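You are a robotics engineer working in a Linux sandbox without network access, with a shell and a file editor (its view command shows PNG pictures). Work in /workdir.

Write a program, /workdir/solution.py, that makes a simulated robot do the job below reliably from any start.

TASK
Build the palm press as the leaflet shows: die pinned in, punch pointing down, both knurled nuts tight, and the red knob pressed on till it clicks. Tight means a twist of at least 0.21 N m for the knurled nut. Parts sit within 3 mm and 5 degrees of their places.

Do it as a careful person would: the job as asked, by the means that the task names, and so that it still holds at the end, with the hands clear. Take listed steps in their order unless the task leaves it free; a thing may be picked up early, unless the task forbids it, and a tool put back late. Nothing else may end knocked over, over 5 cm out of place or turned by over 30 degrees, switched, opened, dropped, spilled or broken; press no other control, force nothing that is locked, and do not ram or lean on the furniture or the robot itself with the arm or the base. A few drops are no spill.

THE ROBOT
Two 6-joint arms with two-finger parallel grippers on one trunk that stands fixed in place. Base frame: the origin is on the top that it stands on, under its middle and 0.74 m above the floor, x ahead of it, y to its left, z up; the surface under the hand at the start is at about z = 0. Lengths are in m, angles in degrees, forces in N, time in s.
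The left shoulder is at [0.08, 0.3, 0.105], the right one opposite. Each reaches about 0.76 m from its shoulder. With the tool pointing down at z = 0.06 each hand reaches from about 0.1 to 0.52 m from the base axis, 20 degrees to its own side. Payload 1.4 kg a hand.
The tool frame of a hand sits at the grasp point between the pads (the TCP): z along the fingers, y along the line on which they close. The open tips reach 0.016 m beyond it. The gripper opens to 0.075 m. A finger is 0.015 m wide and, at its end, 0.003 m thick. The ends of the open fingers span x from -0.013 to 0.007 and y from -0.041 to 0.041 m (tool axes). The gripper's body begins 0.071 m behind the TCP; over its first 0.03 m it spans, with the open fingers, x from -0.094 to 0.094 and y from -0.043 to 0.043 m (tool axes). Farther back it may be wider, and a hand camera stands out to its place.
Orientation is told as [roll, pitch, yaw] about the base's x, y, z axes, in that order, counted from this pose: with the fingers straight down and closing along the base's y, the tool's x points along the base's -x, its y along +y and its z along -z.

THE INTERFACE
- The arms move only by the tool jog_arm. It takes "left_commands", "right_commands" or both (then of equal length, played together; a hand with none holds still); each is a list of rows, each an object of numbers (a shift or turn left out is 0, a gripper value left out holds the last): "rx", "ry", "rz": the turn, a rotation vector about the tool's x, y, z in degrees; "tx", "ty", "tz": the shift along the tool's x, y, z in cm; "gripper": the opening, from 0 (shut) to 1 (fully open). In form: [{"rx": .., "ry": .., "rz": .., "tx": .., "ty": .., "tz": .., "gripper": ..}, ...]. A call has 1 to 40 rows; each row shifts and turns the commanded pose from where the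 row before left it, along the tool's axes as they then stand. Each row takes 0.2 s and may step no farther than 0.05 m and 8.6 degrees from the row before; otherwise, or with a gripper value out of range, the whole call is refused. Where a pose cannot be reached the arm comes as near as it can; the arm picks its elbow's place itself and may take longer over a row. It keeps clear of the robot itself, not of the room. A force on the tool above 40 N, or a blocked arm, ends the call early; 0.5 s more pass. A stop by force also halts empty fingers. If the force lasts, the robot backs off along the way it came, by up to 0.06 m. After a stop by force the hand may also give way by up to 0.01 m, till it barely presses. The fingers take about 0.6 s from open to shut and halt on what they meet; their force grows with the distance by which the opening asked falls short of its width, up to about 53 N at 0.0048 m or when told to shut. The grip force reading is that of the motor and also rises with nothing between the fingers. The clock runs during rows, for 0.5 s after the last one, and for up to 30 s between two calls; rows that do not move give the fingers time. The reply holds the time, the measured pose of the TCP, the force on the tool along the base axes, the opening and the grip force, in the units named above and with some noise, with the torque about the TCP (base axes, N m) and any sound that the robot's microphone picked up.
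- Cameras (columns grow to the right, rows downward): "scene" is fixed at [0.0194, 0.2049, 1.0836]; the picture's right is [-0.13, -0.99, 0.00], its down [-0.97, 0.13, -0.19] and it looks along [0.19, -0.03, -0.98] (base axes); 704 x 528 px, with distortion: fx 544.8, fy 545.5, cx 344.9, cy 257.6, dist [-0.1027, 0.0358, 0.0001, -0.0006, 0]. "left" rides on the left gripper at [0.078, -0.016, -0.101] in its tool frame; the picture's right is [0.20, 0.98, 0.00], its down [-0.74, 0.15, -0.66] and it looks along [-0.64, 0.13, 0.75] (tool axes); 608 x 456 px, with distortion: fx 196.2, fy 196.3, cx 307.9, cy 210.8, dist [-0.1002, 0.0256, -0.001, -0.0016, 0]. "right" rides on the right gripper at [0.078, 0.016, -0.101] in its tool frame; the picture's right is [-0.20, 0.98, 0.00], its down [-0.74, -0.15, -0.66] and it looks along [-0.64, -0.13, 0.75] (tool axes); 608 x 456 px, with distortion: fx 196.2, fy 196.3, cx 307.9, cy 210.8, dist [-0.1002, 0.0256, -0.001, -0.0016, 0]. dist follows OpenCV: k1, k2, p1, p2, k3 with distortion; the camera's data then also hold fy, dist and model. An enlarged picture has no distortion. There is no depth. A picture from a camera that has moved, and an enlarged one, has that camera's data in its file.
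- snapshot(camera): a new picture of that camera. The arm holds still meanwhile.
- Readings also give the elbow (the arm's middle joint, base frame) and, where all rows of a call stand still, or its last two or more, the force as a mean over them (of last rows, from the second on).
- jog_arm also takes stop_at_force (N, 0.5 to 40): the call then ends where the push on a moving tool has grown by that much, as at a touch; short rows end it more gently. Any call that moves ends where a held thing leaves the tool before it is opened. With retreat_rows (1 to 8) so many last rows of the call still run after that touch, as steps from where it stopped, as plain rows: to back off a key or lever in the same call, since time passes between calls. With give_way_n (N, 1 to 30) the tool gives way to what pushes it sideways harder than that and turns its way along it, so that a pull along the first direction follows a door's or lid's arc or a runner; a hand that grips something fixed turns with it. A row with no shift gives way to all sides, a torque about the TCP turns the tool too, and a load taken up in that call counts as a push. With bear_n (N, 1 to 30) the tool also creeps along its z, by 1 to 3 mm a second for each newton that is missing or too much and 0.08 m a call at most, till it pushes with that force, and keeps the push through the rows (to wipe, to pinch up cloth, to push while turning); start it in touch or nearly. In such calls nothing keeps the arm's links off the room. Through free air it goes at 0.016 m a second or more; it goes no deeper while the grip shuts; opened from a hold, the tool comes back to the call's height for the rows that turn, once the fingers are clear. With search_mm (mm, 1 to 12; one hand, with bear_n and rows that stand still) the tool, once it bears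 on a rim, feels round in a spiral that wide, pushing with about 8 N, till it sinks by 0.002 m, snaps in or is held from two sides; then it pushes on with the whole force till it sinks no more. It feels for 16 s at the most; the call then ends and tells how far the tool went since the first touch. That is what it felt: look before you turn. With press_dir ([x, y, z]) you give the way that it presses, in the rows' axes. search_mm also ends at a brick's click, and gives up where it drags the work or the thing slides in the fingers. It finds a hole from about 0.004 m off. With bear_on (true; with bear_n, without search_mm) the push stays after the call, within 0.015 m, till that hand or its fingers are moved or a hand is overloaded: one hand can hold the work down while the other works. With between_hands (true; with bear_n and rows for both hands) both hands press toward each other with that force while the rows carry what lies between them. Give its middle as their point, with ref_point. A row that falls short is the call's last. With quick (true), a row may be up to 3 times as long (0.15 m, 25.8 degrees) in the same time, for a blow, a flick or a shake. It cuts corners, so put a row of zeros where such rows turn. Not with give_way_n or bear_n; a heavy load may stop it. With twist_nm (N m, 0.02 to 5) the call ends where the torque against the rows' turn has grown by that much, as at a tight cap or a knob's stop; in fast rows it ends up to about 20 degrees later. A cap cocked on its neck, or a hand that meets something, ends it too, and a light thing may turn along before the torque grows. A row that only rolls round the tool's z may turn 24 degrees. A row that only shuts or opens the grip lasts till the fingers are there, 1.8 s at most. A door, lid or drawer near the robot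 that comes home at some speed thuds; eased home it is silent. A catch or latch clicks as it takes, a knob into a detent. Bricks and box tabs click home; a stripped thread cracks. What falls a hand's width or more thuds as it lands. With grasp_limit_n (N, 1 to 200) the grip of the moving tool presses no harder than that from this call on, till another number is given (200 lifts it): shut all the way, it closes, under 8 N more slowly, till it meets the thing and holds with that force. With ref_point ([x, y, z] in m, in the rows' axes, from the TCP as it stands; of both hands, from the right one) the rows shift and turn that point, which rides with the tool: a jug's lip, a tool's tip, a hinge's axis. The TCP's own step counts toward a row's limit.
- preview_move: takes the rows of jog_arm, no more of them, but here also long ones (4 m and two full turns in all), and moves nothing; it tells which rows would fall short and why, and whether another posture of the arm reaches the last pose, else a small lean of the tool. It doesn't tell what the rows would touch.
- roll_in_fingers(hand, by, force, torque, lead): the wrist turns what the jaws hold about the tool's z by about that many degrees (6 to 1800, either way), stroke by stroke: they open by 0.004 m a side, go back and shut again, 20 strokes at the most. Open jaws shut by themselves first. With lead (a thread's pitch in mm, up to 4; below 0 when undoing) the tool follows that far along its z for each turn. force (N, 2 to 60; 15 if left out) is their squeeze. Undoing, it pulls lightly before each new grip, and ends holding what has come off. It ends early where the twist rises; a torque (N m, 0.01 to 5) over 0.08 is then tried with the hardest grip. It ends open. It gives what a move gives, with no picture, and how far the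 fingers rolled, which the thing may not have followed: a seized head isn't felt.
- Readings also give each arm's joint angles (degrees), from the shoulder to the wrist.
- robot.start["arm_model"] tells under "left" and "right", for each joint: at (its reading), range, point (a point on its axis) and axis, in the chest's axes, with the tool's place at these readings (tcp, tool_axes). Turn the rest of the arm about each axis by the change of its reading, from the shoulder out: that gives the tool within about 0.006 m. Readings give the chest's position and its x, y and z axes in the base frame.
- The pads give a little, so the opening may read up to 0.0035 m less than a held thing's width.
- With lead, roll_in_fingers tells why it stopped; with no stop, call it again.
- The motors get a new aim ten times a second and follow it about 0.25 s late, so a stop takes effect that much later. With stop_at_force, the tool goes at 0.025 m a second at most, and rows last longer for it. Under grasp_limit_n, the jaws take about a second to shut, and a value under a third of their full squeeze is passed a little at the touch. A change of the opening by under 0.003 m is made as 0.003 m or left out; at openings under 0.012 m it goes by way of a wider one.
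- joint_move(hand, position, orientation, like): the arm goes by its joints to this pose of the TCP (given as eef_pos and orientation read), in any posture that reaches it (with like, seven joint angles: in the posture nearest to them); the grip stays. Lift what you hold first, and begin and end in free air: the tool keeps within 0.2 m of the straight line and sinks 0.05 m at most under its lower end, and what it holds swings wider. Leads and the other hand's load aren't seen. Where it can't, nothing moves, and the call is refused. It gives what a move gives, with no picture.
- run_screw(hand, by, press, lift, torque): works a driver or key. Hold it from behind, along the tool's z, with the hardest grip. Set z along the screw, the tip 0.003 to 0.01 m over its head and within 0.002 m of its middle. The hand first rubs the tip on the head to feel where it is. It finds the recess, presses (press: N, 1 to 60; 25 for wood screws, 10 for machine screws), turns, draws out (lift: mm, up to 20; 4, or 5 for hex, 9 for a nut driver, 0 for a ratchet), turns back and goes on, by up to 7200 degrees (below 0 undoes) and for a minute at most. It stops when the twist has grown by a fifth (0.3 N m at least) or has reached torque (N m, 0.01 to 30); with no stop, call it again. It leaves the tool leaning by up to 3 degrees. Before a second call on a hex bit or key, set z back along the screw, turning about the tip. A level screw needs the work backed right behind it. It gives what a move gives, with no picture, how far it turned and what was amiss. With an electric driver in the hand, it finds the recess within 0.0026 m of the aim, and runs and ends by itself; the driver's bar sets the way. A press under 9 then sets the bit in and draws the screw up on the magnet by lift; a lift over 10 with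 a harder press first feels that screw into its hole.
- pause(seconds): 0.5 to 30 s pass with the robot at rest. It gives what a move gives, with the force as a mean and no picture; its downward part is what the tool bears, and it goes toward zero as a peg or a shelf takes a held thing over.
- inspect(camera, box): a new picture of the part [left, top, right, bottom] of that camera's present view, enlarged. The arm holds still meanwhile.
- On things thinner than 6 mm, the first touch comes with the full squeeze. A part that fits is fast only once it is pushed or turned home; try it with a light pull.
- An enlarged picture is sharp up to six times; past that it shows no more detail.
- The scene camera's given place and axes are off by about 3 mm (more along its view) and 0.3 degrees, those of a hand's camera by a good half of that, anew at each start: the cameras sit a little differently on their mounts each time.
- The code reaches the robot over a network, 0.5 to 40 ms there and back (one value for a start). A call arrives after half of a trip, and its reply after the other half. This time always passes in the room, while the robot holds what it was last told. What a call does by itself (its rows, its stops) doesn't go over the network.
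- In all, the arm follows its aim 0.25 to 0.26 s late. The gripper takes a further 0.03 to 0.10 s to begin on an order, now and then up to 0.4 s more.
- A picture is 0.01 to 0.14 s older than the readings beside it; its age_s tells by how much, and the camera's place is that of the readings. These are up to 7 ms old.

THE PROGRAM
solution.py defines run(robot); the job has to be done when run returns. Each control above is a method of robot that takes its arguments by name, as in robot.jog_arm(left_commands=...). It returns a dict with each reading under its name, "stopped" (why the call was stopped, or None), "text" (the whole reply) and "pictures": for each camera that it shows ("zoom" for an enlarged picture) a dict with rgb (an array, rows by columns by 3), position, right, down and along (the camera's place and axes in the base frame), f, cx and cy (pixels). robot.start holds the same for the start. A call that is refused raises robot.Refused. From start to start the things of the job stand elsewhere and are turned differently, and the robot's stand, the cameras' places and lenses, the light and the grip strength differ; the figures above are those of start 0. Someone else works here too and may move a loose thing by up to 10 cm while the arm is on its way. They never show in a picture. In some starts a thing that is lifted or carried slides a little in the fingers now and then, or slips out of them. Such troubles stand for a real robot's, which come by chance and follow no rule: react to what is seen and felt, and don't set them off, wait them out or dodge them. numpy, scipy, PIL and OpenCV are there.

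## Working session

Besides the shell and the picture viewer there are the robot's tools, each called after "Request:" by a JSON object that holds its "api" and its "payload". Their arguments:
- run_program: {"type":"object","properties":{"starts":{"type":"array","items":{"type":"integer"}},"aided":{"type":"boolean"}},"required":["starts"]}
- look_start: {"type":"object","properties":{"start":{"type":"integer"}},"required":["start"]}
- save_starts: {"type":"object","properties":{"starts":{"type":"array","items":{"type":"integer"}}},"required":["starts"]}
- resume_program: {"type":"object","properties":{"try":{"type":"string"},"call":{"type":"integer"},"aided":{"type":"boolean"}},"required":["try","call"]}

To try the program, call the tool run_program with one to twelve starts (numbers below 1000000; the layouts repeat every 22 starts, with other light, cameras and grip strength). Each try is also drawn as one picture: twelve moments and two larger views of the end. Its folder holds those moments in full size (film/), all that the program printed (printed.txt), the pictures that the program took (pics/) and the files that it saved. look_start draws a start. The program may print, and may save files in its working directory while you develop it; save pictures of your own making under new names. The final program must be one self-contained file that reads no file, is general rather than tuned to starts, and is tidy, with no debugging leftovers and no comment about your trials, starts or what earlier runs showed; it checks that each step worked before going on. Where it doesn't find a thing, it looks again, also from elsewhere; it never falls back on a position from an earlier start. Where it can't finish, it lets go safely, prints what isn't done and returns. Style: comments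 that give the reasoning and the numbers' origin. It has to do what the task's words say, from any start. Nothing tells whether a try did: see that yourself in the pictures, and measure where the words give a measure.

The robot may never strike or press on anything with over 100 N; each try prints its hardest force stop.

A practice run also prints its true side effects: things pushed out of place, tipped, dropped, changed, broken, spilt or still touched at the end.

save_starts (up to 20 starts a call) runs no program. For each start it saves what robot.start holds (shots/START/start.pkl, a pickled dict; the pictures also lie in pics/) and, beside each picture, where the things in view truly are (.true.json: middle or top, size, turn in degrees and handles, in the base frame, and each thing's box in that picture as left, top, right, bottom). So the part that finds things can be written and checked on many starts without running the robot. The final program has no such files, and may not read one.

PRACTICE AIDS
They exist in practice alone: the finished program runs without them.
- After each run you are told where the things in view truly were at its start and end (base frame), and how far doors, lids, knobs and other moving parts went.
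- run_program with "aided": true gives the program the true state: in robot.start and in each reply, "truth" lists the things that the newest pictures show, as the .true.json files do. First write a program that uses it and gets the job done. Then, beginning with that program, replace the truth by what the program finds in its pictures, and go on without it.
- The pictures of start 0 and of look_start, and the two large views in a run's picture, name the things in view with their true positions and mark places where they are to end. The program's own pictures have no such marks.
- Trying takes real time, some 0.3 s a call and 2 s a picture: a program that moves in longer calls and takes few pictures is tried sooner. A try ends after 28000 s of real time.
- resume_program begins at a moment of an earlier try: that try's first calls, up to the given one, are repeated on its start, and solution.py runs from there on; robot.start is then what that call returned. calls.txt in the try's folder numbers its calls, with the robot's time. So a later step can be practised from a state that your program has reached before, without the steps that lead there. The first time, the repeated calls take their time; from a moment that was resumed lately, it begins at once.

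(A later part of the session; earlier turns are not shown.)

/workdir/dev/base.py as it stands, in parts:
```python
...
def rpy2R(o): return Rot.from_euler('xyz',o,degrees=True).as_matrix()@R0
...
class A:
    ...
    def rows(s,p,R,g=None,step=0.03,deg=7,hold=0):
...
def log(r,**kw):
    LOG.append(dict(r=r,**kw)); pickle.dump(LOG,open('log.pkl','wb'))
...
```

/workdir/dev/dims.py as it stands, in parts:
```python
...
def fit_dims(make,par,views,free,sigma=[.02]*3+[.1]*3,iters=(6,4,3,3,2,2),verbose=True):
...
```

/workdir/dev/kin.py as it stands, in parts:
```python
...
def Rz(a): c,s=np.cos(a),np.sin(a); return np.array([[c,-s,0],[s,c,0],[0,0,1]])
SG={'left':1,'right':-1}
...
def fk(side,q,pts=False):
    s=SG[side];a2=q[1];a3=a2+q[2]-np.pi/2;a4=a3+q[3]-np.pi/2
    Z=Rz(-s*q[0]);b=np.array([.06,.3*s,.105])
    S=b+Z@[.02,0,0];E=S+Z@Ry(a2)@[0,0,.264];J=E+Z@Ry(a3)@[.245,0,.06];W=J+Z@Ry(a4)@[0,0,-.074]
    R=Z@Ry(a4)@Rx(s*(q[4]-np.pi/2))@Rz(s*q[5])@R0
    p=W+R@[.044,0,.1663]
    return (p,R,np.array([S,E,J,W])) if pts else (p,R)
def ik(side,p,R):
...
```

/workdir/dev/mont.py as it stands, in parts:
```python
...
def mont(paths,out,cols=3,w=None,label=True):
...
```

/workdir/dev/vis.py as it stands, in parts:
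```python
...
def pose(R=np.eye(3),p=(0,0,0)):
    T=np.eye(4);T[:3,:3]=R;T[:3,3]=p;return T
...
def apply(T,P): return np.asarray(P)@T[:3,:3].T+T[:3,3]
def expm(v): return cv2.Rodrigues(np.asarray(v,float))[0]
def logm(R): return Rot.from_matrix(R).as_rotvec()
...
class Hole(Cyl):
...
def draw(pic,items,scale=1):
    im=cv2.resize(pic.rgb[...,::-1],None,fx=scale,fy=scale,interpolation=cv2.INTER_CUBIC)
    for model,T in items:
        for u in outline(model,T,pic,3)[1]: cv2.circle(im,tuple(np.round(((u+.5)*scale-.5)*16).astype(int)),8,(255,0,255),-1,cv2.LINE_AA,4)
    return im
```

View /workdir/view/a.png

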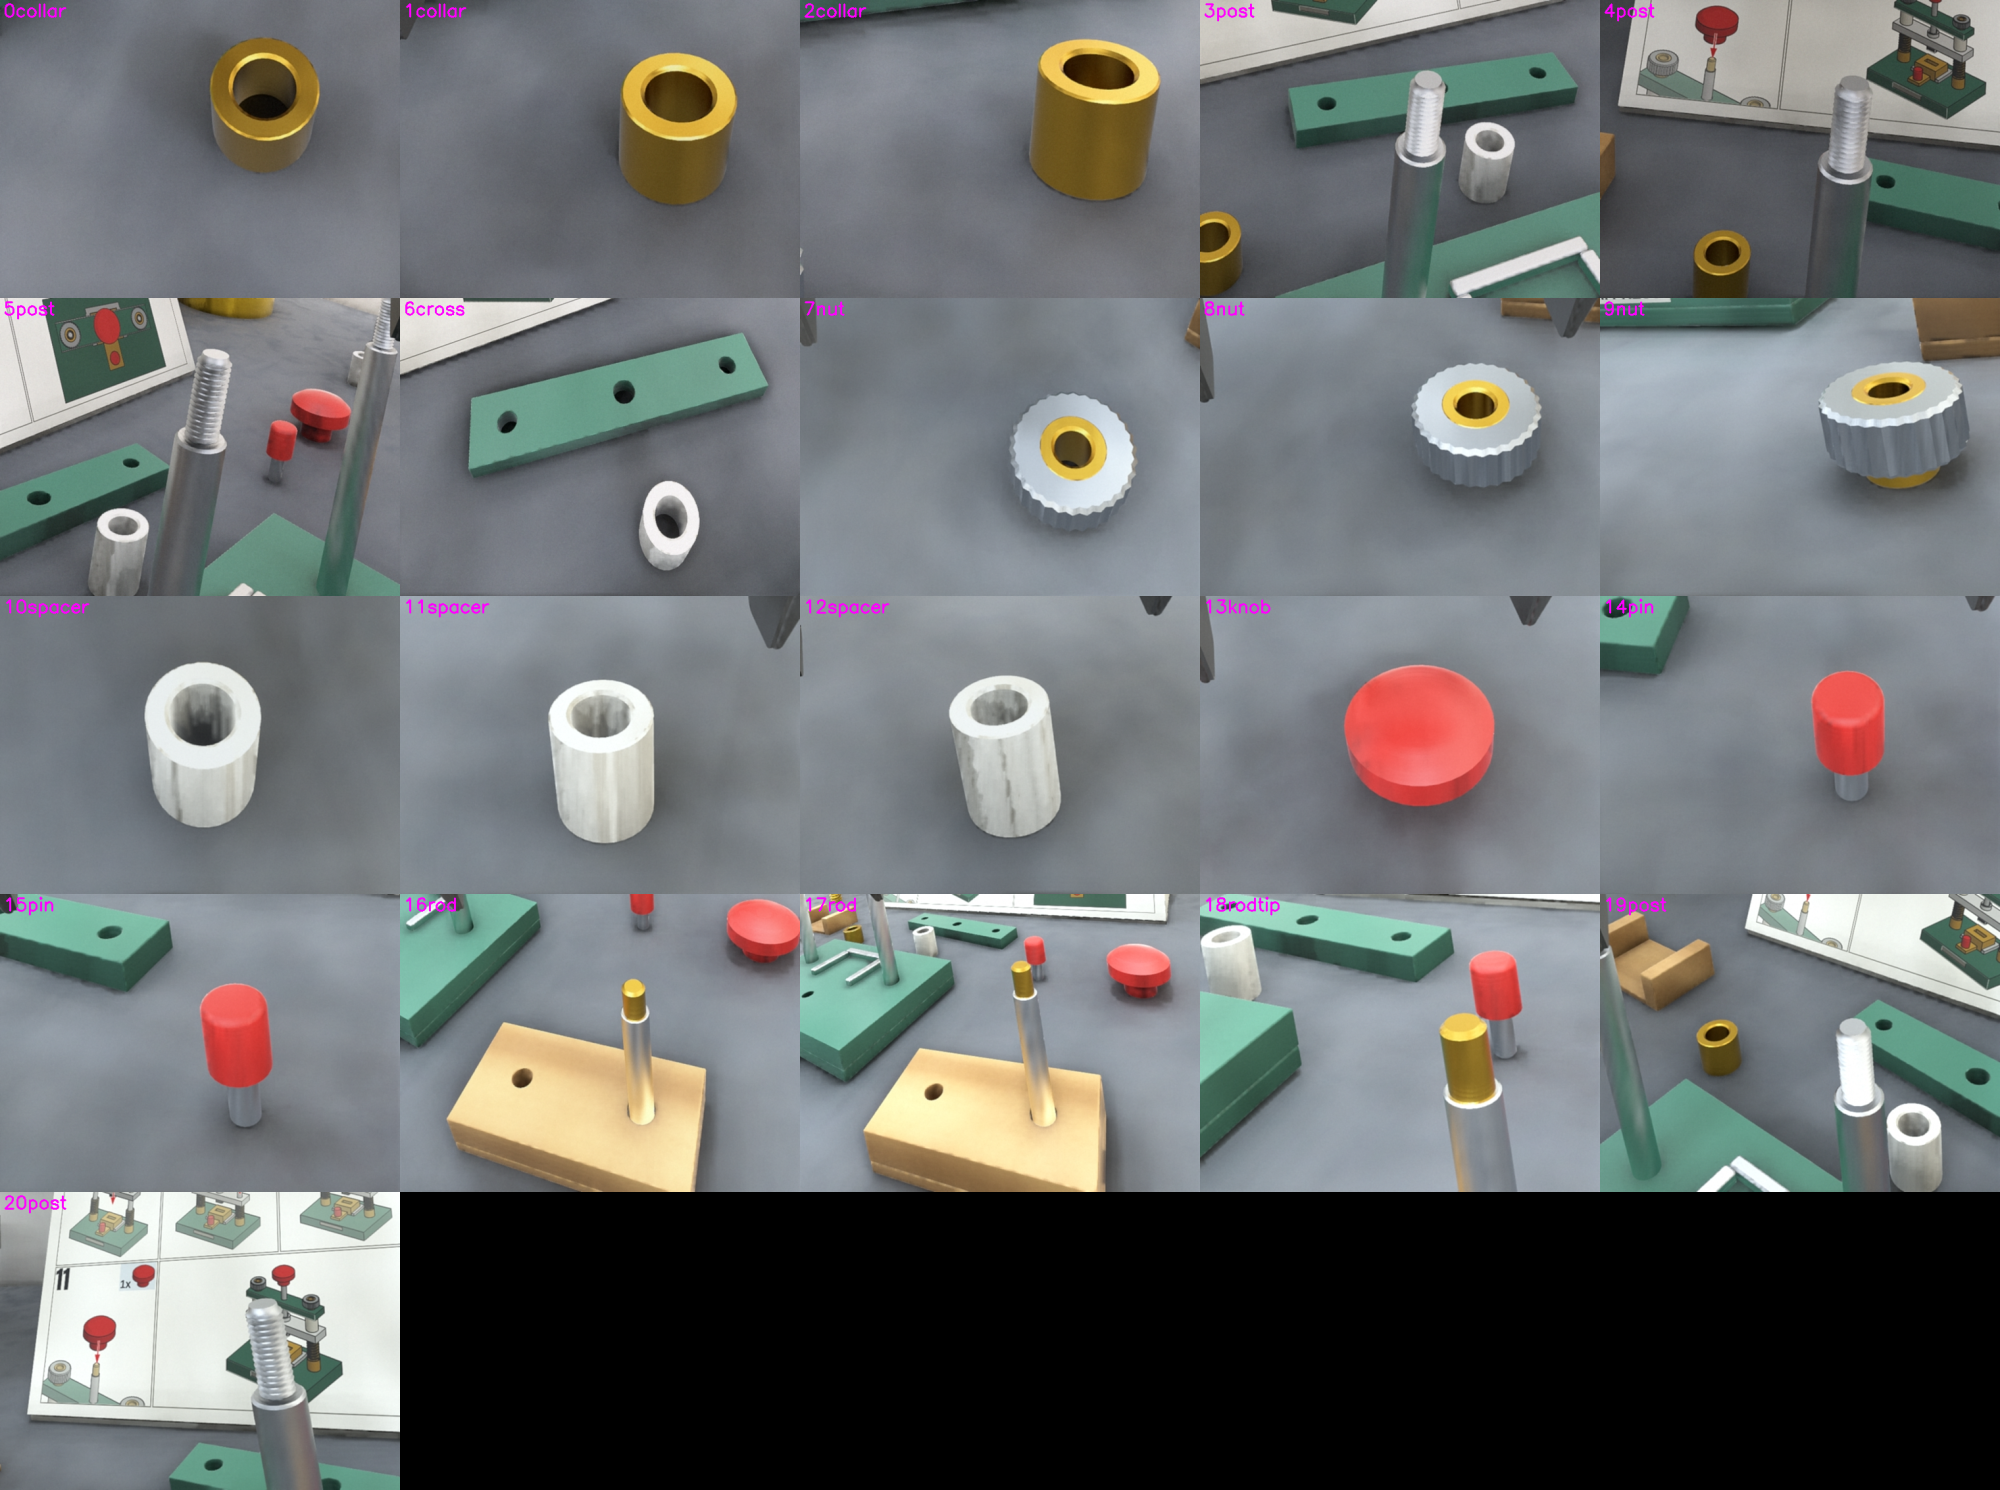

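```bash
cd /workdir; cat > dev/cal4.py <<'E'
import sys;sys.path.insert(0,'/workdir/dev')
from base import *;from dims import *;from mont import mont
from scipy.optimize import least_squares
np.set_printoptions(precision=2,suppress=True,linewidth=200)
def grav(side,q):
    def U(q):
        p,R,(S,E,J,W)=fk(side,q,True)
        return 9.81*(1.47*(S[2]+E[2])/2+1.0*(E[2]+J[2])/2+.45*J[2]+.4*W[2]+.75*(W+R@[0,0,.07])[2])
    return np.array([-(U(q+1e-5*e)-U(q))/1e-5 for e in np.eye(6)])
def camtrue(side,x,q,M):
    p,R=fk(side,q+np.radians(x[:6]+x[6:12]*grav(side,q)));b=np.array([.06,.3*SG[side],0])
    Q=expm(np.radians(x[21:24]))
    return pose(Q,x[18:21]/1000+b-Q@b)@pose(R,p)@M@pose(expm(np.radians(x[15:18])),x[12:15]/1000)
SD=np.r_[[2.5]*6,.01,.1,.1,.6,.6,.01,[1.5]*3,[.2]*3,[10]*3,1,1,.01]
def split(side,arm,C):
    X=pose(rpy2R(arm[side+'_orientation']),arm[side+'_eef_pos']);return ik(side,X[:3,3],X[:3,:3]),inv(X)@C
if __name__=='__main__':
  O=pickle.load(open('/workdir/dev/cal2.pkl','rb'));TB=pose(p=[.285,.08,0.0006]);X={}
  for side in('left','right'):
    D=[split(side,arm,C)+(TB@inv(T)@C,) for s,arm,T,C,sc in O if s==side and sc>.75]
    def res(x):
        r=[]
        for q,M,C in D:
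            A,B=camtrue(side,x,q,M)@inv(M),C@inv(M);r+=[(A[:3,3]-B[:3,3])*1000/.4,np.degrees(logm(A[:3,:3]@B[:3,:3].T))/.1]
        return np.r_[np.concatenate(r),x/SD]
    s=least_squares(res,np.zeros(24));X[side]=s.x;print(side,s.cost,'\n',s.x,'\n',np.sqrt(np.diag(np.linalg.inv(s.jac.T@s.jac))))
  pickle.dump(X,open('/workdir/dev/x0.pkl','wb'))
E
python3 dev/cal4.py
cat > dev/dims2.py <<'E'
import sys;sys.path.insert(0,'/workdir/dev')
from cal4 import *
X=pickle.load(open('/workdir/dev/x0.pkl','rb'))
LG=pickle.load(open('/workdir/runs/008_start0/log.pkl','rb'))[:8]+pickle.load(open('/workdir/runs/009_start0/log.pkl','rb'))
def ring(d,h,b): return [Cyl(0,0,d,(0,h)),Hole(0,0,b,h)]
MK=dict(
 collar=(ring,dict(d=21.5,h=20,b=14),0),spacer=(ring,dict(d=21.5,h=28,b=14),0),spring=(ring,dict(d=20,h=39,b=13),0),
 nut=(lambda d,h,z,c,b,hd:[Cyl(0,0,d,(z,h)),Hole(0,0,c,h),Hole(0,0,b,h-.7),Cyl(0,0,hd,(0,z))],dict(d=28,h=18,z=7,c=15,b=8.5,hd=15),0),
 pin=(lambda d,h,z,s:[Cyl(0,0,d,(z,h)),Cyl(0,0,s,(0,z))],dict(d=16,h=35,z=15,s=8),0),
 knob=(lambda d,h,z:[Cyl(0,0,d,(z,h))],dict(d=42,h=26,z=16),0),
 die=(lambda x0,w,tw,tt,hx,hd,sx,sy,sc,h,x1,x2:[Box((x0,x1),(-w,w),(0,h)),Box((x2,x0),(-tw,tw),(0,tt)),Hole(hx,0,hd,tt),Box((sc-sx,sc+sx),(-sy,sy),(h-.01,h))],dict(x0=-2,w=22,tw=12,tt=6,hx=-22,hd=9,sx=4.5,sy=13,sc=16,h=20,x1=34,x2=-34),134+90),
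 ram=(lambda l,w,z0,z1,hd,hy,bd,bz,bb:[Box((-w,w),(-l,l),(z0,z1)),Hole(0,hy,hd,z1),Hole(0,-hy,hd,z1),Cyl(0,0,bd,(z1,bz)),Hole(0,0,bb,bz)],dict(l=75,w=16,z0=20,z1=32,hd=13.5,hy=58,bd=18,bz=38,bb=12),155+90),
 cross=(lambda l,w,h,hd,hy,cd:[Box((-w,w),(-l,l),(0,h)),Hole(0,hy,hd,h),Hole(0,-hy,hd,h),Hole(0,0,cd,h)],dict(l=75,w=15,h=12,hd=9,hy=58,cd=11),-6),
 rod=(lambda d,z,t,h:[Cyl(0,0,d,(22,z)),Cyl(0,0,t,(z,h))],dict(d=10,z=79,t=8,h=91),0),
 post=(lambda d,z,t,h,tt:[Cyl(0,0,d,(22,z)),Cyl(0,0,t,(z,h-1)),Hole(0,0,tt,h)],dict(d=12,z=126,t=8,h=148,tt=6),0))
ims=[]
for name in (sys.argv[1:] or MK):
    make,par,yaw=MK[name];views=[]
    for e in LG:
        if not e['name'].startswith(name):continue
        pic=Pic(e['r']['pictures']['zoom']);q,M=split(e['side'],e['arm'],pic.T);pic.T=camtrue(e['side'],X[e['side']],q,M)
        T0=pose(Rz(np.radians(yaw)),[e['c'][0],e['c'][1],0]);m=make(**par)
        T,s,_,_=fit(m,T0,pic,[.003]*3+[.01,.01,.03],(24,16,12,8,5,5,3))
        views.append([pic,T,T0])
    for it in range(3):
      for v in views:
        # keep the depth of the true place
        C=v[0].T[:3,3];c=np.array([0,0,np.mean(make(**par)[0].z) if hasattr(make(**par)[0],'z') else .01]);a,b=apply(v[1],c)-C,apply(v[2],c)-C
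        if name in('collar','spacer','spring','nut','pin','knob','rod','post'): v[1]=pose(v[2][:3,:3],C+a*np.linalg.norm(b)/np.linalg.norm(a)-v[2][:3,:3]@c)
      fixed={'die':('w',),'ram':('l',),'cross':('l',)}.get(name,())
      par=fit_dims(make,par,views,[k for k in par if k not in fixed],[.0002]*3+[.002,.002,.02] if not fixed else [.003]*3+[.02]*3,iters=(8,5,4) if it==0 else (4,3),verbose=False)
    print(name,{k:round(float(v),2) for k,v in par.items()},[((v[1]-v[2])[:3,3]*1000).round(1) for v in views])
    ims+=[draw(v[0],[(make(**par),v[1])])[::-1,::-1].copy() for v in views[-1:]]
mont(ims,'/workdir/view/a.png',4,500)
E
python3 dev/dims2.py
```

```text
left 39.41099427442493 
 [ 0.16  0.61 -0.45  2.83 -0.29  1.64 -0.    0.02  0.03  0.36 -0.28 -0.    1.69  0.58  1.06  0.16  0.1  -0.02 13.17  3.56 -5.27  0.11 -1.14 -0.  ] 
 [0.11 0.2  0.7  0.42 0.08 0.21 0.01 0.02 0.09 0.23 0.38 0.01 0.51 0.94 0.57 0.08 0.14 0.15 0.6  0.51 1.72 0.09 0.09 0.01]
right 40.05242234404053 
 [ -0.45   0.27  -0.87  -3.52  -1.18   0.84   0.     0.04   0.07   0.47   0.05  -0.    -1.07  -2.1   -2.06   0.07  -0.17  -0.1  -15.75  -2.44   1.79  -0.12  -0.61  -0.  ] 
 [0.11 0.24 0.69 0.35 0.12 0.22 0.01 0.01 0.08 0.2  0.41 0.01 0.51 0.78 0.66 0.08 0.14 0.15 0.8  0.74 1.66 0.14 0.12 0.01]
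collar {'d': 21.75, 'h': 19.63, 'b': 14.43} [array([-0.9,  1.1, -0.5]), array([-0.5,  1.1, -0.7]), array([-0.8,  0.3, -1.1])]
spacer {'d': 22.05, 'h': 27.02, 'b': 12.9} [array([-0.4, -1.3, -0.3]), array([-0.1, -1.3, -0.1]), array([ 0. ,  0.3, -0.1])]
spring {'d': 20.69, 'h': 38.83, 'b': 13.05} [array([ 0.3, -0.1,  0.1]), array([0.4, 0.1, 0.4])]
nut {'d': 27.46, 'h': 17.83, 'z': 5.65, 'c': 15.54, 'b': 8.5, 'hd': 15.83} [array([-0.7, -0.7, -0.5]), array([-1.2,  0.4, -0.8]), array([-0.5,  0.6, -0.5])]
pin {'d': 15.72, 'h': 34.91, 'z': 14.27, 's': 7.99} [array([-1.6, -1.5, -1.4]), array([-2.1,  0.1, -2.2])]
knob {'d': 41.48, 'h': 25.79, 'z': 16.88} [array([-1.9, -1.1, -1.5])]
die {'x0': -1.79, 'w': 22.0, 'tw': 11.93, 'tt': 5.57, 'hx': -21.73, 'hd': 9.24, 'sx': 4.24, 'sy': 12.72, 'sc': 16.2, 'h': 19.43, 'x1': 34.16, 'x2': -33.64} [array([ 0.5,  2.2, -0.5]), array([ 1.2,  2.7, -0.1]), array([ 1.1,  3.5, -0.2])]
ram {'l': 75.0, 'w': 15.95, 'z0': 17.99, 'z1': 31.62, 'hd': 13.16, 'hy': 58.07, 'bd': 18.77, 'bz': 37.46, 'bb': 11.78} [array([ 0. ,  1.5, -3.4]), array([ 0.7,  1.9, -3.3]), array([ 0.1,  0.7, -3.3])]
cross {'l': 75.0, 'w': 14.77, 'h': 12.42, 'hd': 9.1, 'hy': 58.05, 'cd': 11.04} [array([ 0.4,  0.1, -0.4])]
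rod {'d': 9.97, 'z': 79.08, 't': 7.93, 'h': 90.47} [array([-1.9, -0.6, -1.4]), array([-1.2, -0.1, -1.3]), array([-1.4, -0.1, -1.4])]
post {'d': 12.0, 'z': 126.14, 't': 7.91, 'h': 147.86, 'tt': 5.94} [array([-0.4,  1.7, -0.9]), array([0. , 0.2, 0.1]), array([ 0.1,  0.3, -0.1]), array([-2.6, -0. , -1.4]), array([-0.3,  0.6, -0. ])]
```

View /workdir/view/a.png

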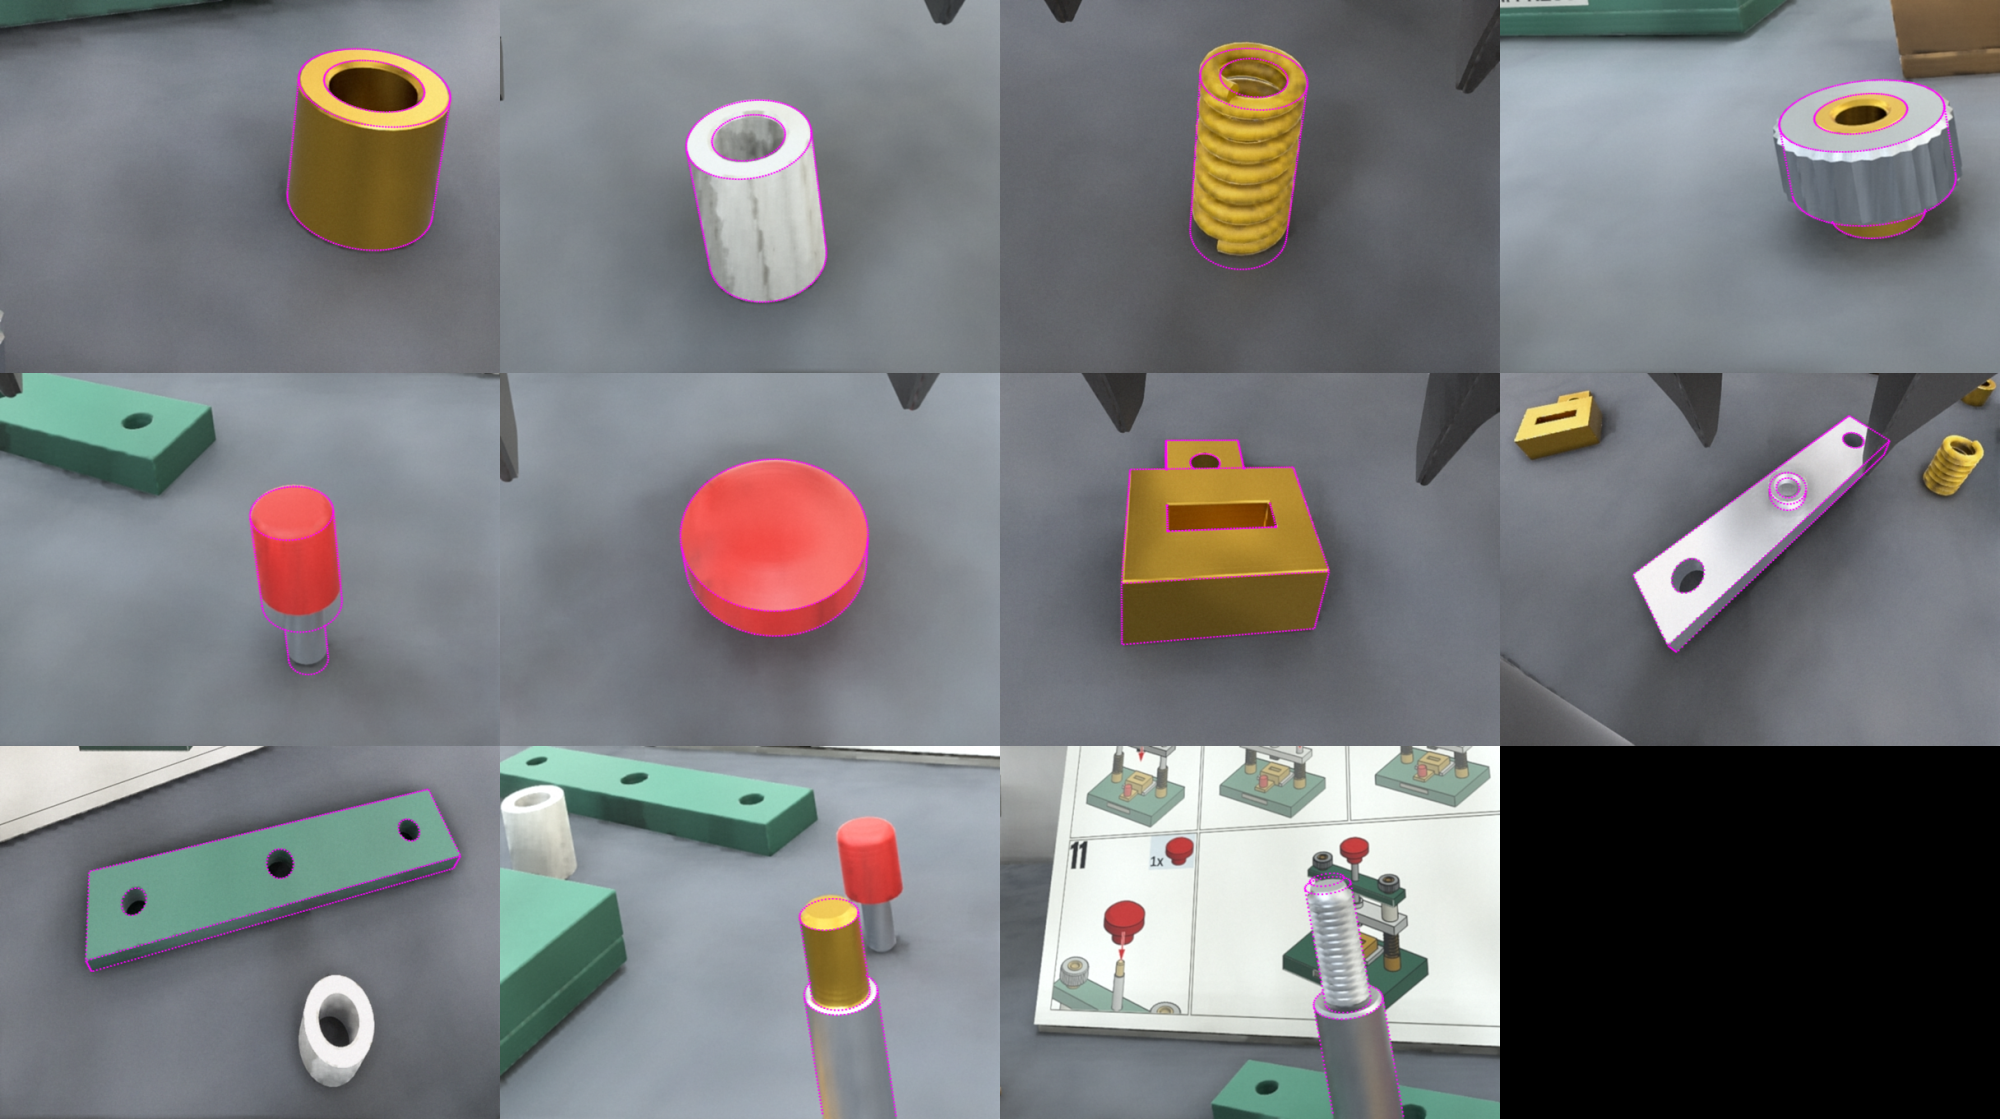

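```bash
mkdir -p /workdir/dev/src; cd /workdir/dev/src; cat > 10_geometry.py <<'E'
import itertools

import cv2
import numpy as np
from scipy.optimize import least_squares
from scipy.spatial.transform import Rotation

MM = 0.001
DEG = np.pi / 180
UP = np.array([0.0, 0.0, 1.0])


class Trouble(Exception):
    """A step did not work out; the text says what was seen or felt."""


# ---------------------------------------------------------------- rigid poses

def pose(rot=np.eye(3), at=(0, 0, 0)):
    T = np.eye(4)
    T[:3, :3], T[:3, 3] = rot, at
    return T


def shift(x=0.0, y=0.0, z=0.0):
    return pose(at=(x, y, z))


def inv(T):
    return pose(T[:3, :3].T, -T[:3, :3].T @ T[:3, 3])


def apply(T, points):
    return np.asarray(points) @ T[:3, :3].T + T[:3, 3]


def turn(vector):
    return cv2.Rodrigues(np.array(vector, float))[0]


def turn_of(rot):
    return Rotation.from_matrix(rot).as_rotvec()


def rx(angle):
    return turn((angle, 0, 0))


def ry(angle):
    return turn((0, angle, 0))


def rz(angle):
    return turn((0, 0, angle))


def nudged(T, step):
    """T shifted by step[:3] and turned about its own origin by step[3:], both in world axes."""
    return pose(turn(step[3:]) @ T[:3, :3], T[:3, 3] + step[:3])


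def between(A, B):
    """The step that nudges A into B."""
    return np.r_[B[:3, 3] - A[:3, 3], turn_of(B[:3, :3] @ A[:3, :3].T)]


def raised(T, height):
    return shift(z=height) @ T


def norm(vector):
    return float(np.linalg.norm(vector))


def wrap(angle):
    return (angle + np.pi) % (2 * np.pi) - np.pi


def yaw_of(T):
    return np.arctan2(T[1, 0] - T[0, 1], T[0, 0] + T[1, 1])


def lean_of(T):
    return np.arccos(np.clip(T[2, 2], -1, 1))


FINGERS_DOWN = np.diag([-1.0, 1.0, -1.0])


def hand(at, heading, tilt):
    """A tool pose: its camera faces `heading`, and the fingers lean that way by `tilt`."""
    return pose(rz(heading) @ ry(-tilt) @ FINGERS_DOWN, at)


def heading_of(T):
    return np.arctan2(-T[0, 1], T[1, 1])


def tilt_of(T):
    return np.arctan2(-T[2, 0], -T[2, 2])

E
cat > 20_shapes.py <<'E'

# ---------------------------------------------------------------- solids
# Every thing is a few boxes and cylinders in a frame of its own, given in mm. The same solids
# serve to draw its edges, to tell what it hides and to keep the hand clear of it.

SKIN = 0.2 * MM     # an edge lying on a solid's surface does not count as hidden by that solid


class Box:
    def __init__(self, x, y, z, paint=None, edges=True):
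        self.low, self.high = np.array([x, y, z], float).T * MM
        self.paint, self.edges = paint, edges
        self.corners = np.array(list(itertools.product(*zip(self.low, self.high))))

    def outline(self, eye, step):
        """Points and directions along the edges that border a face turned to the eye."""
        points, along = [np.zeros((0, 3))], [np.zeros((0, 3))]
        for a, b, c in ((0, 1, 2), (1, 2, 0), (2, 0, 1)):
            n = max(2, int((self.high[a] - self.low[a]) / step))
            run = self.low[a] + (np.arange(n) + 0.5) / n * (self.high[a] - self.low[a])
            faces = [((self.low[k], eye[k] < self.low[k]), (self.high[k], eye[k] > self.high[k]))
                     for k in (b, c)]
            for (at_b, sees_b), (at_c, sees_c) in itertools.product(*faces):
                if sees_b or sees_c:
                    p = np.empty((n, 3))
                    p[:, a], p[:, b], p[:, c] = run, at_b, at_c
                    points.append(p)
                    along.append(np.tile(np.eye(3)[a], (n, 1)))
        return np.vstack(points), np.vstack(along)

    def hides(self, eye, points):
        ray = points - eye
        ray[np.abs(ray) < 1e-9] = 1e-9
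        a, b = (self.low + SKIN - eye) / ray, (self.high - SKIN - eye) / ray
        enter, leave = np.minimum(a, b).max(1), np.maximum(a, b).min(1)
        return (enter < leave) & (enter < 1) & (leave > 0)

    def distance(self, points):
        out = np.maximum(self.low - points, points - self.high)
        return np.linalg.norm(np.maximum(out, 0), axis=-1) + np.minimum(out.max(-1), 0)


class Cylinder:
    def __init__(self, diameter, z, paint=None, at=(0, 0), edges=True):
        self.centre, self.radius, self.z = np.array(at) * MM, diameter * MM / 2, np.array(z) * MM
        self.paint, self.edges = paint, edges
        self.corners = np.vstack([self.rim(height, 16)[0] for height in self.z])

    def rim(self, height, n):
        angle = (np.arange(n) + 0.5) * 2 * np.pi / n
        out = np.c_[np.cos(angle), np.sin(angle), np.zeros(n)]
        return np.r_[self.centre, height] + self.radius * out, np.cross(UP, out), out

    def outline(self, eye, step):
        """The seen parts of both rims and the two lines where the side turns away."""
        points, along = [], []
        for height, sees_face in zip(self.z, (eye[2] < self.z[0], eye[2] > self.z[1])):
            p, t, out = self.rim(height, max(12, int(2 * np.pi * self.radius / step)))
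            seen = sees_face | (((eye - p) * out).sum(1) > 0)
            points.append(p[seen])
            along.append(t[seen])
        off = eye[:2] - self.centre
        if norm(off) > 1.05 * self.radius:
            n = max(2, int((self.z[1] - self.z[0]) / step))
            run = self.z[0] + (np.arange(n) + 0.5) / n * (self.z[1] - self.z[0])
            for side in (1, -1):
                angle = np.arctan2(off[1], off[0]) + side * np.arccos(self.radius / norm(off))
                foot = self.centre + self.radius * np.array([np.cos(angle), np.sin(angle)])
                points.append(np.c_[np.tile(foot, (n, 1)), run])
                along.append(np.tile(UP, (n, 1)))
        return np.vstack(points), np.vstack(along)

    def hides(self, eye, points):
        ray, off = points - eye, eye[:2] - self.centre
        ray[np.abs(ray) < 1e-9] = 1e-9
        a, b = (ray[:, :2] ** 2).sum(1), ray[:, :2] @ off
        square = b * b - a * (off @ off - (self.radius - SKIN) ** 2)
        root = np.sqrt(np.maximum(square, 0))
        foot, top = (self.z[0] + SKIN - eye[2]) / ray[:, 2], (self.z[1] - SKIN - eye[2]) / ray[:, 2]
        enter = np.maximum((-b - root) / a, np.minimum(foot, top))
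        leave = np.minimum((-b + root) / a, np.maximum(foot, top))
        return (square > 0) & (enter < leave) & (enter < 1) & (leave > 0)

    def distance(self, points):
        side = np.linalg.norm(points[..., :2] - self.centre, axis=-1) - self.radius
        ends = np.maximum(self.z[0] - points[..., 2], points[..., 2] - self.z[1])
        return (np.hypot(np.maximum(side, 0), np.maximum(ends, 0))
                + np.minimum(np.maximum(side, ends), 0))


class Circle(Cylinder):
    """The rim of a hole or an inlay, on a face that looks up (facing 1) or down (-1)."""

    def __init__(self, diameter, z, at=(0, 0), facing=1, paint=None):
        super().__init__(diameter, (z, z), paint, at)
        self.facing = facing

    def outline(self, eye, step):
        p, t, _ = self.rim(self.z[0], max(12, int(2 * np.pi * self.radius / step)))
        n = len(p) if (eye[2] - self.z[0]) * self.facing > 0 else 0
        return p[:n], t[:n]

    def hides(self, eye, points):
        return np.zeros(len(points), bool)

    def distance(self, points):
        return np.ones(points.shape[:-1])

E
cat > 40_arm.py <<'E'

# ---------------------------------------------------------------- the arms
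# Link lengths and joint ranges are those of robot.start["arm_model"], taken to the posture with
# the upper arm upright and the fingers down. Its third joint is fixed and is left out here.

ARM_BASE = {"left": np.array([0.06, 0.3, 0.105]), "right": np.array([0.06, -0.3, 0.105])}
MIRROR = {"left": 1.0, "right": -1.0}
SHOULDER_OUT, UPPER_ARM, FOREARM, WRIST_DROP = 0.02, 0.264, np.array([0.245, 0.0, 0.06]), 0.074
WRIST_TO_TCP = np.array([0.044, 0.0, 0.1663])
JOINT_LOW = np.array([-148, -88, 2, -88, 2, -118]) * DEG
JOINT_HIGH = np.array([173, 118, 175, 88, 178, 118]) * DEG
FULL_GAP = 0.075


def rotations(axis, angles):
    """One rotation matrix about x, y or z (axis 0, 1, 2) for each angle."""
    b, c = (axis + 1) % 3, (axis + 2) % 3
    R = np.zeros((len(angles), 3, 3))
    R[:, axis, axis] = 1
    R[:, b, b] = R[:, c, c] = np.cos(angles)
    R[:, c, b] = np.sin(angles)
    R[:, b, c] = -R[:, c, b]
    return R


def forward(side, q):
    """Tool poses, and the shoulder, elbow and two wrist points, for rows of joint angles."""
    q, s = np.atleast_2d(q), MIRROR[side]
    swing = rotations(2, -s * q[:, 0])
    pitch = np.cumsum(q[:, 1:4] - [0, np.pi / 2, np.pi / 2], axis=1)
    upper, fore, wrist = (swing @ rotations(1, pitch[:, k]) for k in range(3))
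    links = [swing[:, :, 0] * SHOULDER_OUT, upper[:, :, 2] * UPPER_ARM, fore @ FOREARM,
             -wrist[:, :, 2] * WRIST_DROP]
    joints = ARM_BASE[side] + np.cumsum(np.stack(links, axis=1), axis=1)
    T = np.tile(np.eye(4), (len(q), 1, 1))
    T[:, :3, :3] = (wrist @ rotations(0, s * (q[:, 4] - np.pi / 2))
                    @ rotations(2, s * q[:, 5]) @ FINGERS_DOWN)
    T[:, :3, 3] = joints[:, 3] + T[:, :3, :3] @ WRIST_TO_TCP
    return T, joints


def inverse(side, T):
    """Joint angles (elbow up) for tool poses; NaN where the arm is too short."""
    T, s = np.reshape(T, (-1, 4, 4)), MIRROR[side]
    wrist = T[:, :3, 3] - T[:, :3, :3] @ WRIST_TO_TCP - ARM_BASE[side]
    swing = np.arctan2(wrist[:, 1], wrist[:, 0])
    M = rotations(2, -swing) @ T[:, :3, :3] @ FINGERS_DOWN
    pitch = np.arctan2(M[:, 0, 2], M[:, 2, 2])
    sway, roll = -np.arcsin(np.clip(M[:, 1, 2], -1, 1)), np.arctan2(M[:, 1, 0], M[:, 1, 1])
    out = np.hypot(wrist[:, 0], wrist[:, 1]) - SHOULDER_OUT + WRIST_DROP * np.sin(pitch)
    up = wrist[:, 2] + WRIST_DROP * np.cos(pitch)
    span = np.hypot(out, up)
    cosine = (UPPER_ARM ** 2 + span ** 2 - FOREARM @ FOREARM) / (2 * UPPER_ARM * span)
    upper = np.arctan2(out, up) - np.arccos(np.where(np.abs(cosine) <= 1, cosine, np.nan))
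    fore = (np.arctan2(FOREARM[2], FOREARM[0])
            - np.arctan2(up - UPPER_ARM * np.cos(upper), out - UPPER_ARM * np.sin(upper)))
    return np.c_[-s * swing, upper, fore - upper + np.pi / 2, pitch - fore + np.pi / 2,
                 s * sway + np.pi / 2, s * roll]


def joint_room(q):
    """How far the joint nearest to its end is from it; below zero out of reach."""
    return np.nan_to_num(np.minimum(q - JOINT_LOW, JOINT_HIGH - q).min(-1), nan=-1.0)


def read_pose(reply, side):
    rot = Rotation.from_euler("xyz", reply[side + "_orientation"], degrees=True).as_matrix()
    return pose(rot @ FINGERS_DOWN, reply[side + "_eef_pos"])


class ArmError:
    """Where the hand truly is for given readings, learnt anew from pictures of the press.

    Terms: a zero error for each joint, sag of the four joints that carry weight, a shift and a
    lean of the arm's foot, and the seat of the camera on the hand.
    """

    # What to expect before any picture: the wrist carries most of the "2 to 6 degrees", and the
    # camera's seat is off by "a good half" of 3 mm and 0.3 degrees.
    SPREAD = np.r_[np.array([1.0, 1.0, 1.0, 3.0, 3.0, 3.0]) * DEG,
                   np.array([0.5, 0.8, 3.0, 3.0]) * DEG / 0.1,
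                   np.array([15.0, 15.0, 6.0]) * MM, np.array([0.5, 1.0]) * DEG,
                   np.full(3, 1.5 * MM), np.full(3, 0.2 * DEG)] * np.r_[np.ones(6), np.full(4, 0.15), np.ones(11)]

    def __init__(self, side, mount):
        self.side, self.mount = side, mount
        self.terms = np.zeros(len(self.SPREAD))
        self.sightings = []

    def tool(self, q, terms=None):
        x = self.terms if terms is None else terms
        q = np.atleast_2d(q)
        T, joints = forward(self.side, q)
        # Sag follows the lever of the hand's weight, which acts about 0.07 m beyond the wrist.
        lever = (joints[:, 3] + 0.07 * T[:, :3, 2])[:, None] - joints
        swing = -MIRROR[self.side] * q[:, :1]
        ahead = lever[..., 0] * np.cos(swing) + lever[..., 1] * np.sin(swing)
        aside = lever[:, 3:, 1] * np.cos(swing) - lever[:, 3:, 0] * np.sin(swing)
        bent = q + x[:6]
        bent[:, 1:5] += x[6:10] * np.c_[ahead[:, :3], -MIRROR[self.side] * aside]
        foot = ARM_BASE[self.side]
        stand = pose(turn((x[13], x[14], 0)), foot + x[10:13]) @ pose(at=-foot)
        return stand @ forward(self.side, bent)[0]

    def seat(self, terms=None):
        """The camera's pose in the tool's frame."""
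        return nudged(self.mount, (self.terms if terms is None else terms)[15:])

    def joints(self, T):
        """The readings at which the tool truly has the poses T."""
        T = np.reshape(T, (-1, 4, 4))
        aim = T
        for _ in range(4):
            q = inverse(self.side, aim)
            aim = aim @ np.linalg.inv(self.tool(np.nan_to_num(q))) @ T
        return inverse(self.side, aim)

    def learn(self, q, camera, covariance):
        """Add one sighting (the camera's true pose at readings q) and fit all terms again."""
        slack = np.diag(np.r_[np.full(3, 0.3 * MM), np.full(3, 0.08 * DEG)] ** 2)
        weight = np.linalg.cholesky(np.linalg.inv(covariance + slack)).T
        self.sightings.append((q, camera, weight))
        Q, C, W = (np.array(column) for column in zip(*self.sightings[-40:]))

        def misfit(scaled):
            x = scaled * self.SPREAD
            P = self.tool(Q, x) @ self.seat(x)
            off = np.c_[P[:, :3, 3] - C[:, :3, 3],
                        turn_of(P[:, :3, :3] @ C[:, :3, :3].transpose(0, 2, 1))]
            off = np.einsum("nij,nj->ni", W, off)
            # A sighting that is many deviations out is a misfit and counts less.
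            damp = (1 + (off ** 2).sum(1, keepdims=True) / 30) ** -0.25
            return np.r_[(off * damp).ravel(), scaled]

        self.terms = least_squares(misfit, self.terms / self.SPREAD, max_nfev=8).x * self.SPREAD

E
cat > ../build.py <<'E'
import glob,sys
src=''.join(open(f).read() for f in sorted(glob.glob('/workdir/dev/src/*.py')))
open('/workdir/dev/lib.py','w').write(src)
if len(sys.argv)>1:
    extra='' if sys.argv[1]=='final' else '\n\n'+open(sys.argv[1]).read()
    open('/workdir/solution.py','w').write(src.rstrip('\n')+'\n'+extra)
E
cd ..; cat > t_settle.py <<'E'
import pickle,time
class TA:
    def __init__(s,robot,side):
        s.robot,s.side=robot,side;s.r=robot.start;s.cmd=read_pose(s.r,side);s.lag=np.array([[.3,.55,.45,.6,.45,.4]]*2)*DEG*[[-1],[1]]
    def q(s): return inverse(s.side,read_pose(s.r,s.side))[0]
    def send(s,T,hold=0,**kw):
        d=between(s.cmd,T);n=int(max(1,np.ceil(norm(d[:3])/.03),np.ceil(norm(d[3:])/(7*DEG))));rows=[];R=s.cmd[:3,:3]
        for i in range(n):
            t=R.T@d[:3]/n*100;r=R.T@d[3:]/n/DEG;rows.append(dict(zip(('tx','ty','tz','rx','ry','rz'),map(float,np.r_[t,r]))));R=turn(d[3:]/n)@R
        s.r=s.robot.jog_arm(**{s.side+'_commands':rows+[{'tx':0.}]*hold},**kw);s.cmd=T
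    def step(s,T,mode):
        goal=inverse(s.side,T)[0];q=s.q();qc=inverse(s.side,s.cmd)[0];e=goal-q
        if mode=='A': s.send(nudged(s.cmd,between(read_pose(s.r,s.side),T)));return
        mv=abs(e)>.05*DEG;k=(e>0).astype(int);lag=s.lag[k,np.arange(6)]
        if mode=='B': new=np.where(mv,goal+lag*.8,qc)
        if mode in'BC':
            new=np.where(mv,goal+lag*(.8 if mode=='B' else .6),qc)
            push=mv&((qc-q)*np.sign(e)>abs(lag)*.6)
            new=np.where(push,qc+e,new)
        s.send(forward(s.side,new)[0][0])
def run(robot):
    np.set_printoptions(precision=1,suppress=True,linewidth=200)
    a=TA(robot,'right');rng=np.random.default_rng(0)
    for mode in 'ABC':
        E=[];D=[]
        for k in range(8):
            p=np.array([rng.uniform(.3,.38),rng.uniform(-.3,-.15),rng.uniform(.16,.18)]);T=hand(p,rng.uniform(-.3,.9),rng.uniform(15,25)*DEG)
            a.send(raised(T,.03));a.send(T);e=[]
            for i in range(7):
                e.append(between(T,read_pose(a.r,'right')));a.step(T,mode)
            E.append(e);d=[]
            for i in range(6):
                T=raised(T,-.004);a.step(T,mode);d.append(between(T,read_pose(a.r,'right')))
            D.append(d)
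        E=np.array(E);D=np.array(D)
        print(mode,'xy',np.sqrt((E[...,:2]**2).sum(2).mean(0))*1000,'z',np.sqrt((E[...,2]**2).mean(0))*1000,'rot',np.sqrt((E[...,3:]**2).sum(2).mean(0))/DEG)
        print('  descend xy',np.sqrt((D[...,:2]**2).sum(2).mean(0))*1000,'z',D[...,2].mean(0)*1000,'rot',np.sqrt((D[...,3:]**2).sum(2).mean(0))/DEG)
    T0=read_pose(a.r,'right');d=[]
    for i in range(8):
        a.send(a.cmd);d.append(between(T0,read_pose(a.r,'right'))[:3]*1000)
    print('idle',np.array(d).T)
    # press the table with shut fingers
    robot.jog_arm(right_commands=[{'gripper':0}]*3)
    for tilt in(0,20):
        T=hand([.30,-.40,.04],-.3,tilt*DEG);a.send(raised(T,.05));a.send(T)
        for z in np.arange(.03,-.031,-.006):
            T[2,3]=z;a.send(T,hold=2);d=between(T,read_pose(a.r,'right'));print('%.0f'%(z*1000),d[:3]*1000,d[3:]/DEG,a.r['right_mean force'],a.r['stopped'])
            if a.r['stopped']:break
        a.send(raised(T,.08))
    T=hand([.30,-.40,.05],-.3,0);a.send(T);a.send(raised(T,-.06),stop_at_force=6);print([l for l in a.r['text'].split('\n') if not l.startswith(('left','chest'))]);
    a.cmd=read_pose(a.r,'right');a.send(a.cmd,hold=2);print(between(a.cmd,read_pose(a.r,'right'))*1000,a.r['right_mean force']);a.send(T);print(between(T,read_pose(a.r,'right'))*1000)
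E
python3 build.py t_settle.py
```

```text
(no output)
```

Request:
{"api": "run_program", "payload": {"starts": [0], "aided": true}}

```text
start 0: the program ran to its end; ended at 332 s after 401 calls; force stops 0; side effects: none; picture: runs/010_start0/film.png
truly, at the start (base frame, m): brass die middle [0.212, 0.49, 0.01], turned 134.0 degrees; red die pin middle [0.373, -0.069, 0.018], turned -87.0 degrees; ram plate middle [0.198, 0.298, 0.019], turned 155.0 degrees; green crosshead middle [0.432, 0.061, 0.006], turned -96.0 degrees; push rod middle [0.246, -0.13, 0.049], turned -77.0 degrees; brass collar middle [0.164, 0.068, 0.01], turned 163.0 degrees; yellow press spring middle [0.494, 0.399, 0.02], turned -162.0 degrees; white spacer middle [0.402, -0.275, 0.014], turned -38.0 degrees; brass collar middle [0.374, 0.182, 0.01], turned -120.0 degrees; yellow press spring middle [0.261, 0.212, 0.02], turned -46.0 degrees; white spacer middle [0.377, 0.061, 0.014], turned 76.0 degrees; red palm knob middle [0.383, -0.146, 0.015], turned 59.0 degrees; knurled nut middle [0.141, 0.139, 0.009], turned 172.0 degrees; knurled nut middle [0.149, -0.073, 0.009], turned 158.0 degrees; wooden rest middle [0.405, 0.29, 0.012], turned -90.0 degrees; press base middle [0.285, 0.08, 0.074], turned -90.0 degrees
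truly, at the end (base frame, m): brass die middle [0.212, 0.49, 0.01], turned 134.0 degrees; red die pin middle [0.373, -0.069, 0.018], turned -87.0 degrees; ram plate middle [0.198, 0.298, 0.019], turned 155.0 degrees; green crosshead middle [0.432, 0.061, 0.006], turned -96.0 degrees; push rod middle [0.246, -0.13, 0.049], turned -77.0 degrees; brass collar middle [0.164, 0.068, 0.01], turned 163.0 degrees; yellow press spring middle [0.494, 0.399, 0.02], turned -162.0 degrees; white spacer middle [0.402, -0.275, 0.014], turned -38.0 degrees; brass collar middle [0.374, 0.182, 0.01], turned -120.0 degrees; yellow press spring middle [0.261, 0.212, 0.02], turned -46.0 degrees; white spacer middle [0.377, 0.061, 0.014], turned 76.0 degrees; red palm knob middle [0.383, -0.146, 0.015], turned 59.0 degrees; knurled nut middle [0.141, 0.139, 0.009], turned 172.0 degrees; knurled nut middle [0.149, -0.073, 0.009], turned 158.0 degrees; wooden rest middle [0.405, 0.29, 0.012], turned -90.0 degrees; press base middle [0.285, 0.08, 0.074], turned -90.0 degrees
 [1.1 0.3 0.4 0.4 0.3 0.2 0.3]
  descend xy [1.  1.  0.9 0.9 0.8 0.9] z [ 0.4 -1.2 -0.1 -0.2 -0.5  0.1] rot [0.3 0.4 0.3 0.3 0.3 0.2]
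C xy [1.9 0.5 0.7 0.8 0.9 0.9 1. ] z [2.7 1.3 0.5 0.8 0.9 1.  0.6] rot [1.2 0.3 0.2 0.3 0.3 0.3 0.3]
  descend xy [0.8 0.8 0.7 0.9 1.  0.9] z [ 0.1 -1.1 -0.4 -0.  -0.2 -0.7] rot [0.2 0.4 0.3 0.2 0.2 0.2]
idle [[ 0.  -0.1 -0.1 -0.1 -0.1 -0.1 -0.2 -0.2]
 [ 0.1  0.1  0.1  0.1  0.1  0.1  0.1  0.1]
 [-0.1 -0.1 -0.1 -0.1 -0.1 -0.1 -0.1 -0.1]]
30 [ 2.3  2.5 14.2] [ 0.2 -0.5  0.7] [1.26, -0.09, 2.07] None
24 [ 2.2  2.4 20.2] [ 0.2 -0.5  0.7] [0.65, 0.38, 1.73] None
18 [ 2.1  2.4 26.1] [ 0.2 -0.4  0.7] [0.23, -0.09, 1.84] None
12 [ 2.1  2.4 32.1] [ 0.2 -0.4  0.7] [0.4, 0.56, 1.91] None
6 [ 2.   2.4 38. ] [ 0.2 -0.4  0.7] [0.36, 0.31, 1.42] None
0 [ 2.   2.4 43.9] [ 0.2 -0.4  0.7] [0.47, 0.25, 1.39] None
-6 [ 1.9  2.4 49.9] [ 0.2 -0.4  0.7] [0.12, 0.28, 1.62] None
-12 [ 1.8  2.4 55.8] [ 0.2 -0.4  0.6] [0.78, 0.23, 1.81] None
-18 [ 1.8  2.4 61.8] [ 0.2 -0.4  0.6] [0.23, 0.22, 1.39] None
-24 [ 1.6  2.4 67.9] [ 0.2 -0.4  0.6] [0.33, 0.26, 1.4] None
-30 [ 1.6  2.4 73.9] [ 0.2 -0.3  0.6] [-0.1, 0.34, 1.44] None
30 [-1.6 -0.2 79.9] [-0.2  0.8 -0.1] [3.53, -0.33, 1.91] None
24 [-1.7 -0.2 85.8] [-0.2  0.8 -0.2] [3.4, -0.54, 1.86] None
18 [-1.7 -0.2 91.8] [-0.2  0.8 -0.2] [3.68, -0.52, 1.88] None
12 [-1.8 -0.2 97.7] [-0.2  0.8 -0.2] [3.29, -0.6, 1.89] None
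6 [ -1.8  -0.2 103.7] [-0.2  0.8 -0.2] [3.73, -0.42, 1.77] None
0 [ -1.9  -0.2 109.6] [-0.2  0.8 -0.2] [3.53, -0.4, 1.82] None
-6 [ -1.9  -0.2 115.6] [-0.2  0.8 -0.2] [3.64, -0.29, 1.6] None
-12 [ -2.   -0.2 121.6] [-0.2  0.8 -0.2] [3.48, -0.12, 1.65] None
-18 [ -2.   -0.2 127.5] [-0.2  0.8 -0.2] [3.29, -0.25, 1.73] None
-24 [ -2.2  -0.2 133.6] [-0.2  0.8 -0.2] [3.43, -0.37, 1.58] None
-30 [ -2.2  -0.2 139.6] [-0.2  0.8 -0.2] [3.23, -0.42, 1.65] None
['t: 329.0', 'right_eef_pos: [0.2983, -0.3999, 0.1856]', 'right_orientation: [0.2, -3.2, -17.0]', 'right_contact_force: [-2.5, 0.1, -3.1]', 'right_torque: [0.03, -0.06, 0.01]', 'right_finger_gap: 0.0', 'right_grip_force: 40.5', 'right_joint angles: [-22.2, 5.2, 0.0, 84.8, 86.8, 89.6, -5.2]', 'right_elbow: [0.1011, -0.3171, 0.3681]', "right joints allow a turn about the tool's z of: [130.0, -120.0]", "stopped in row 1 (right hand): the force on the tool changed by as much as was asked; the commanded pose now lies on the row's line, as far along as the tool got"]
[ 0.1  0.1  0.  -0.5 -1.7 -0. ] [-2.67, 0.07, -2.67]
[ 1.2 -0.6  5.4 -5.9 -7.3  1.5]
```

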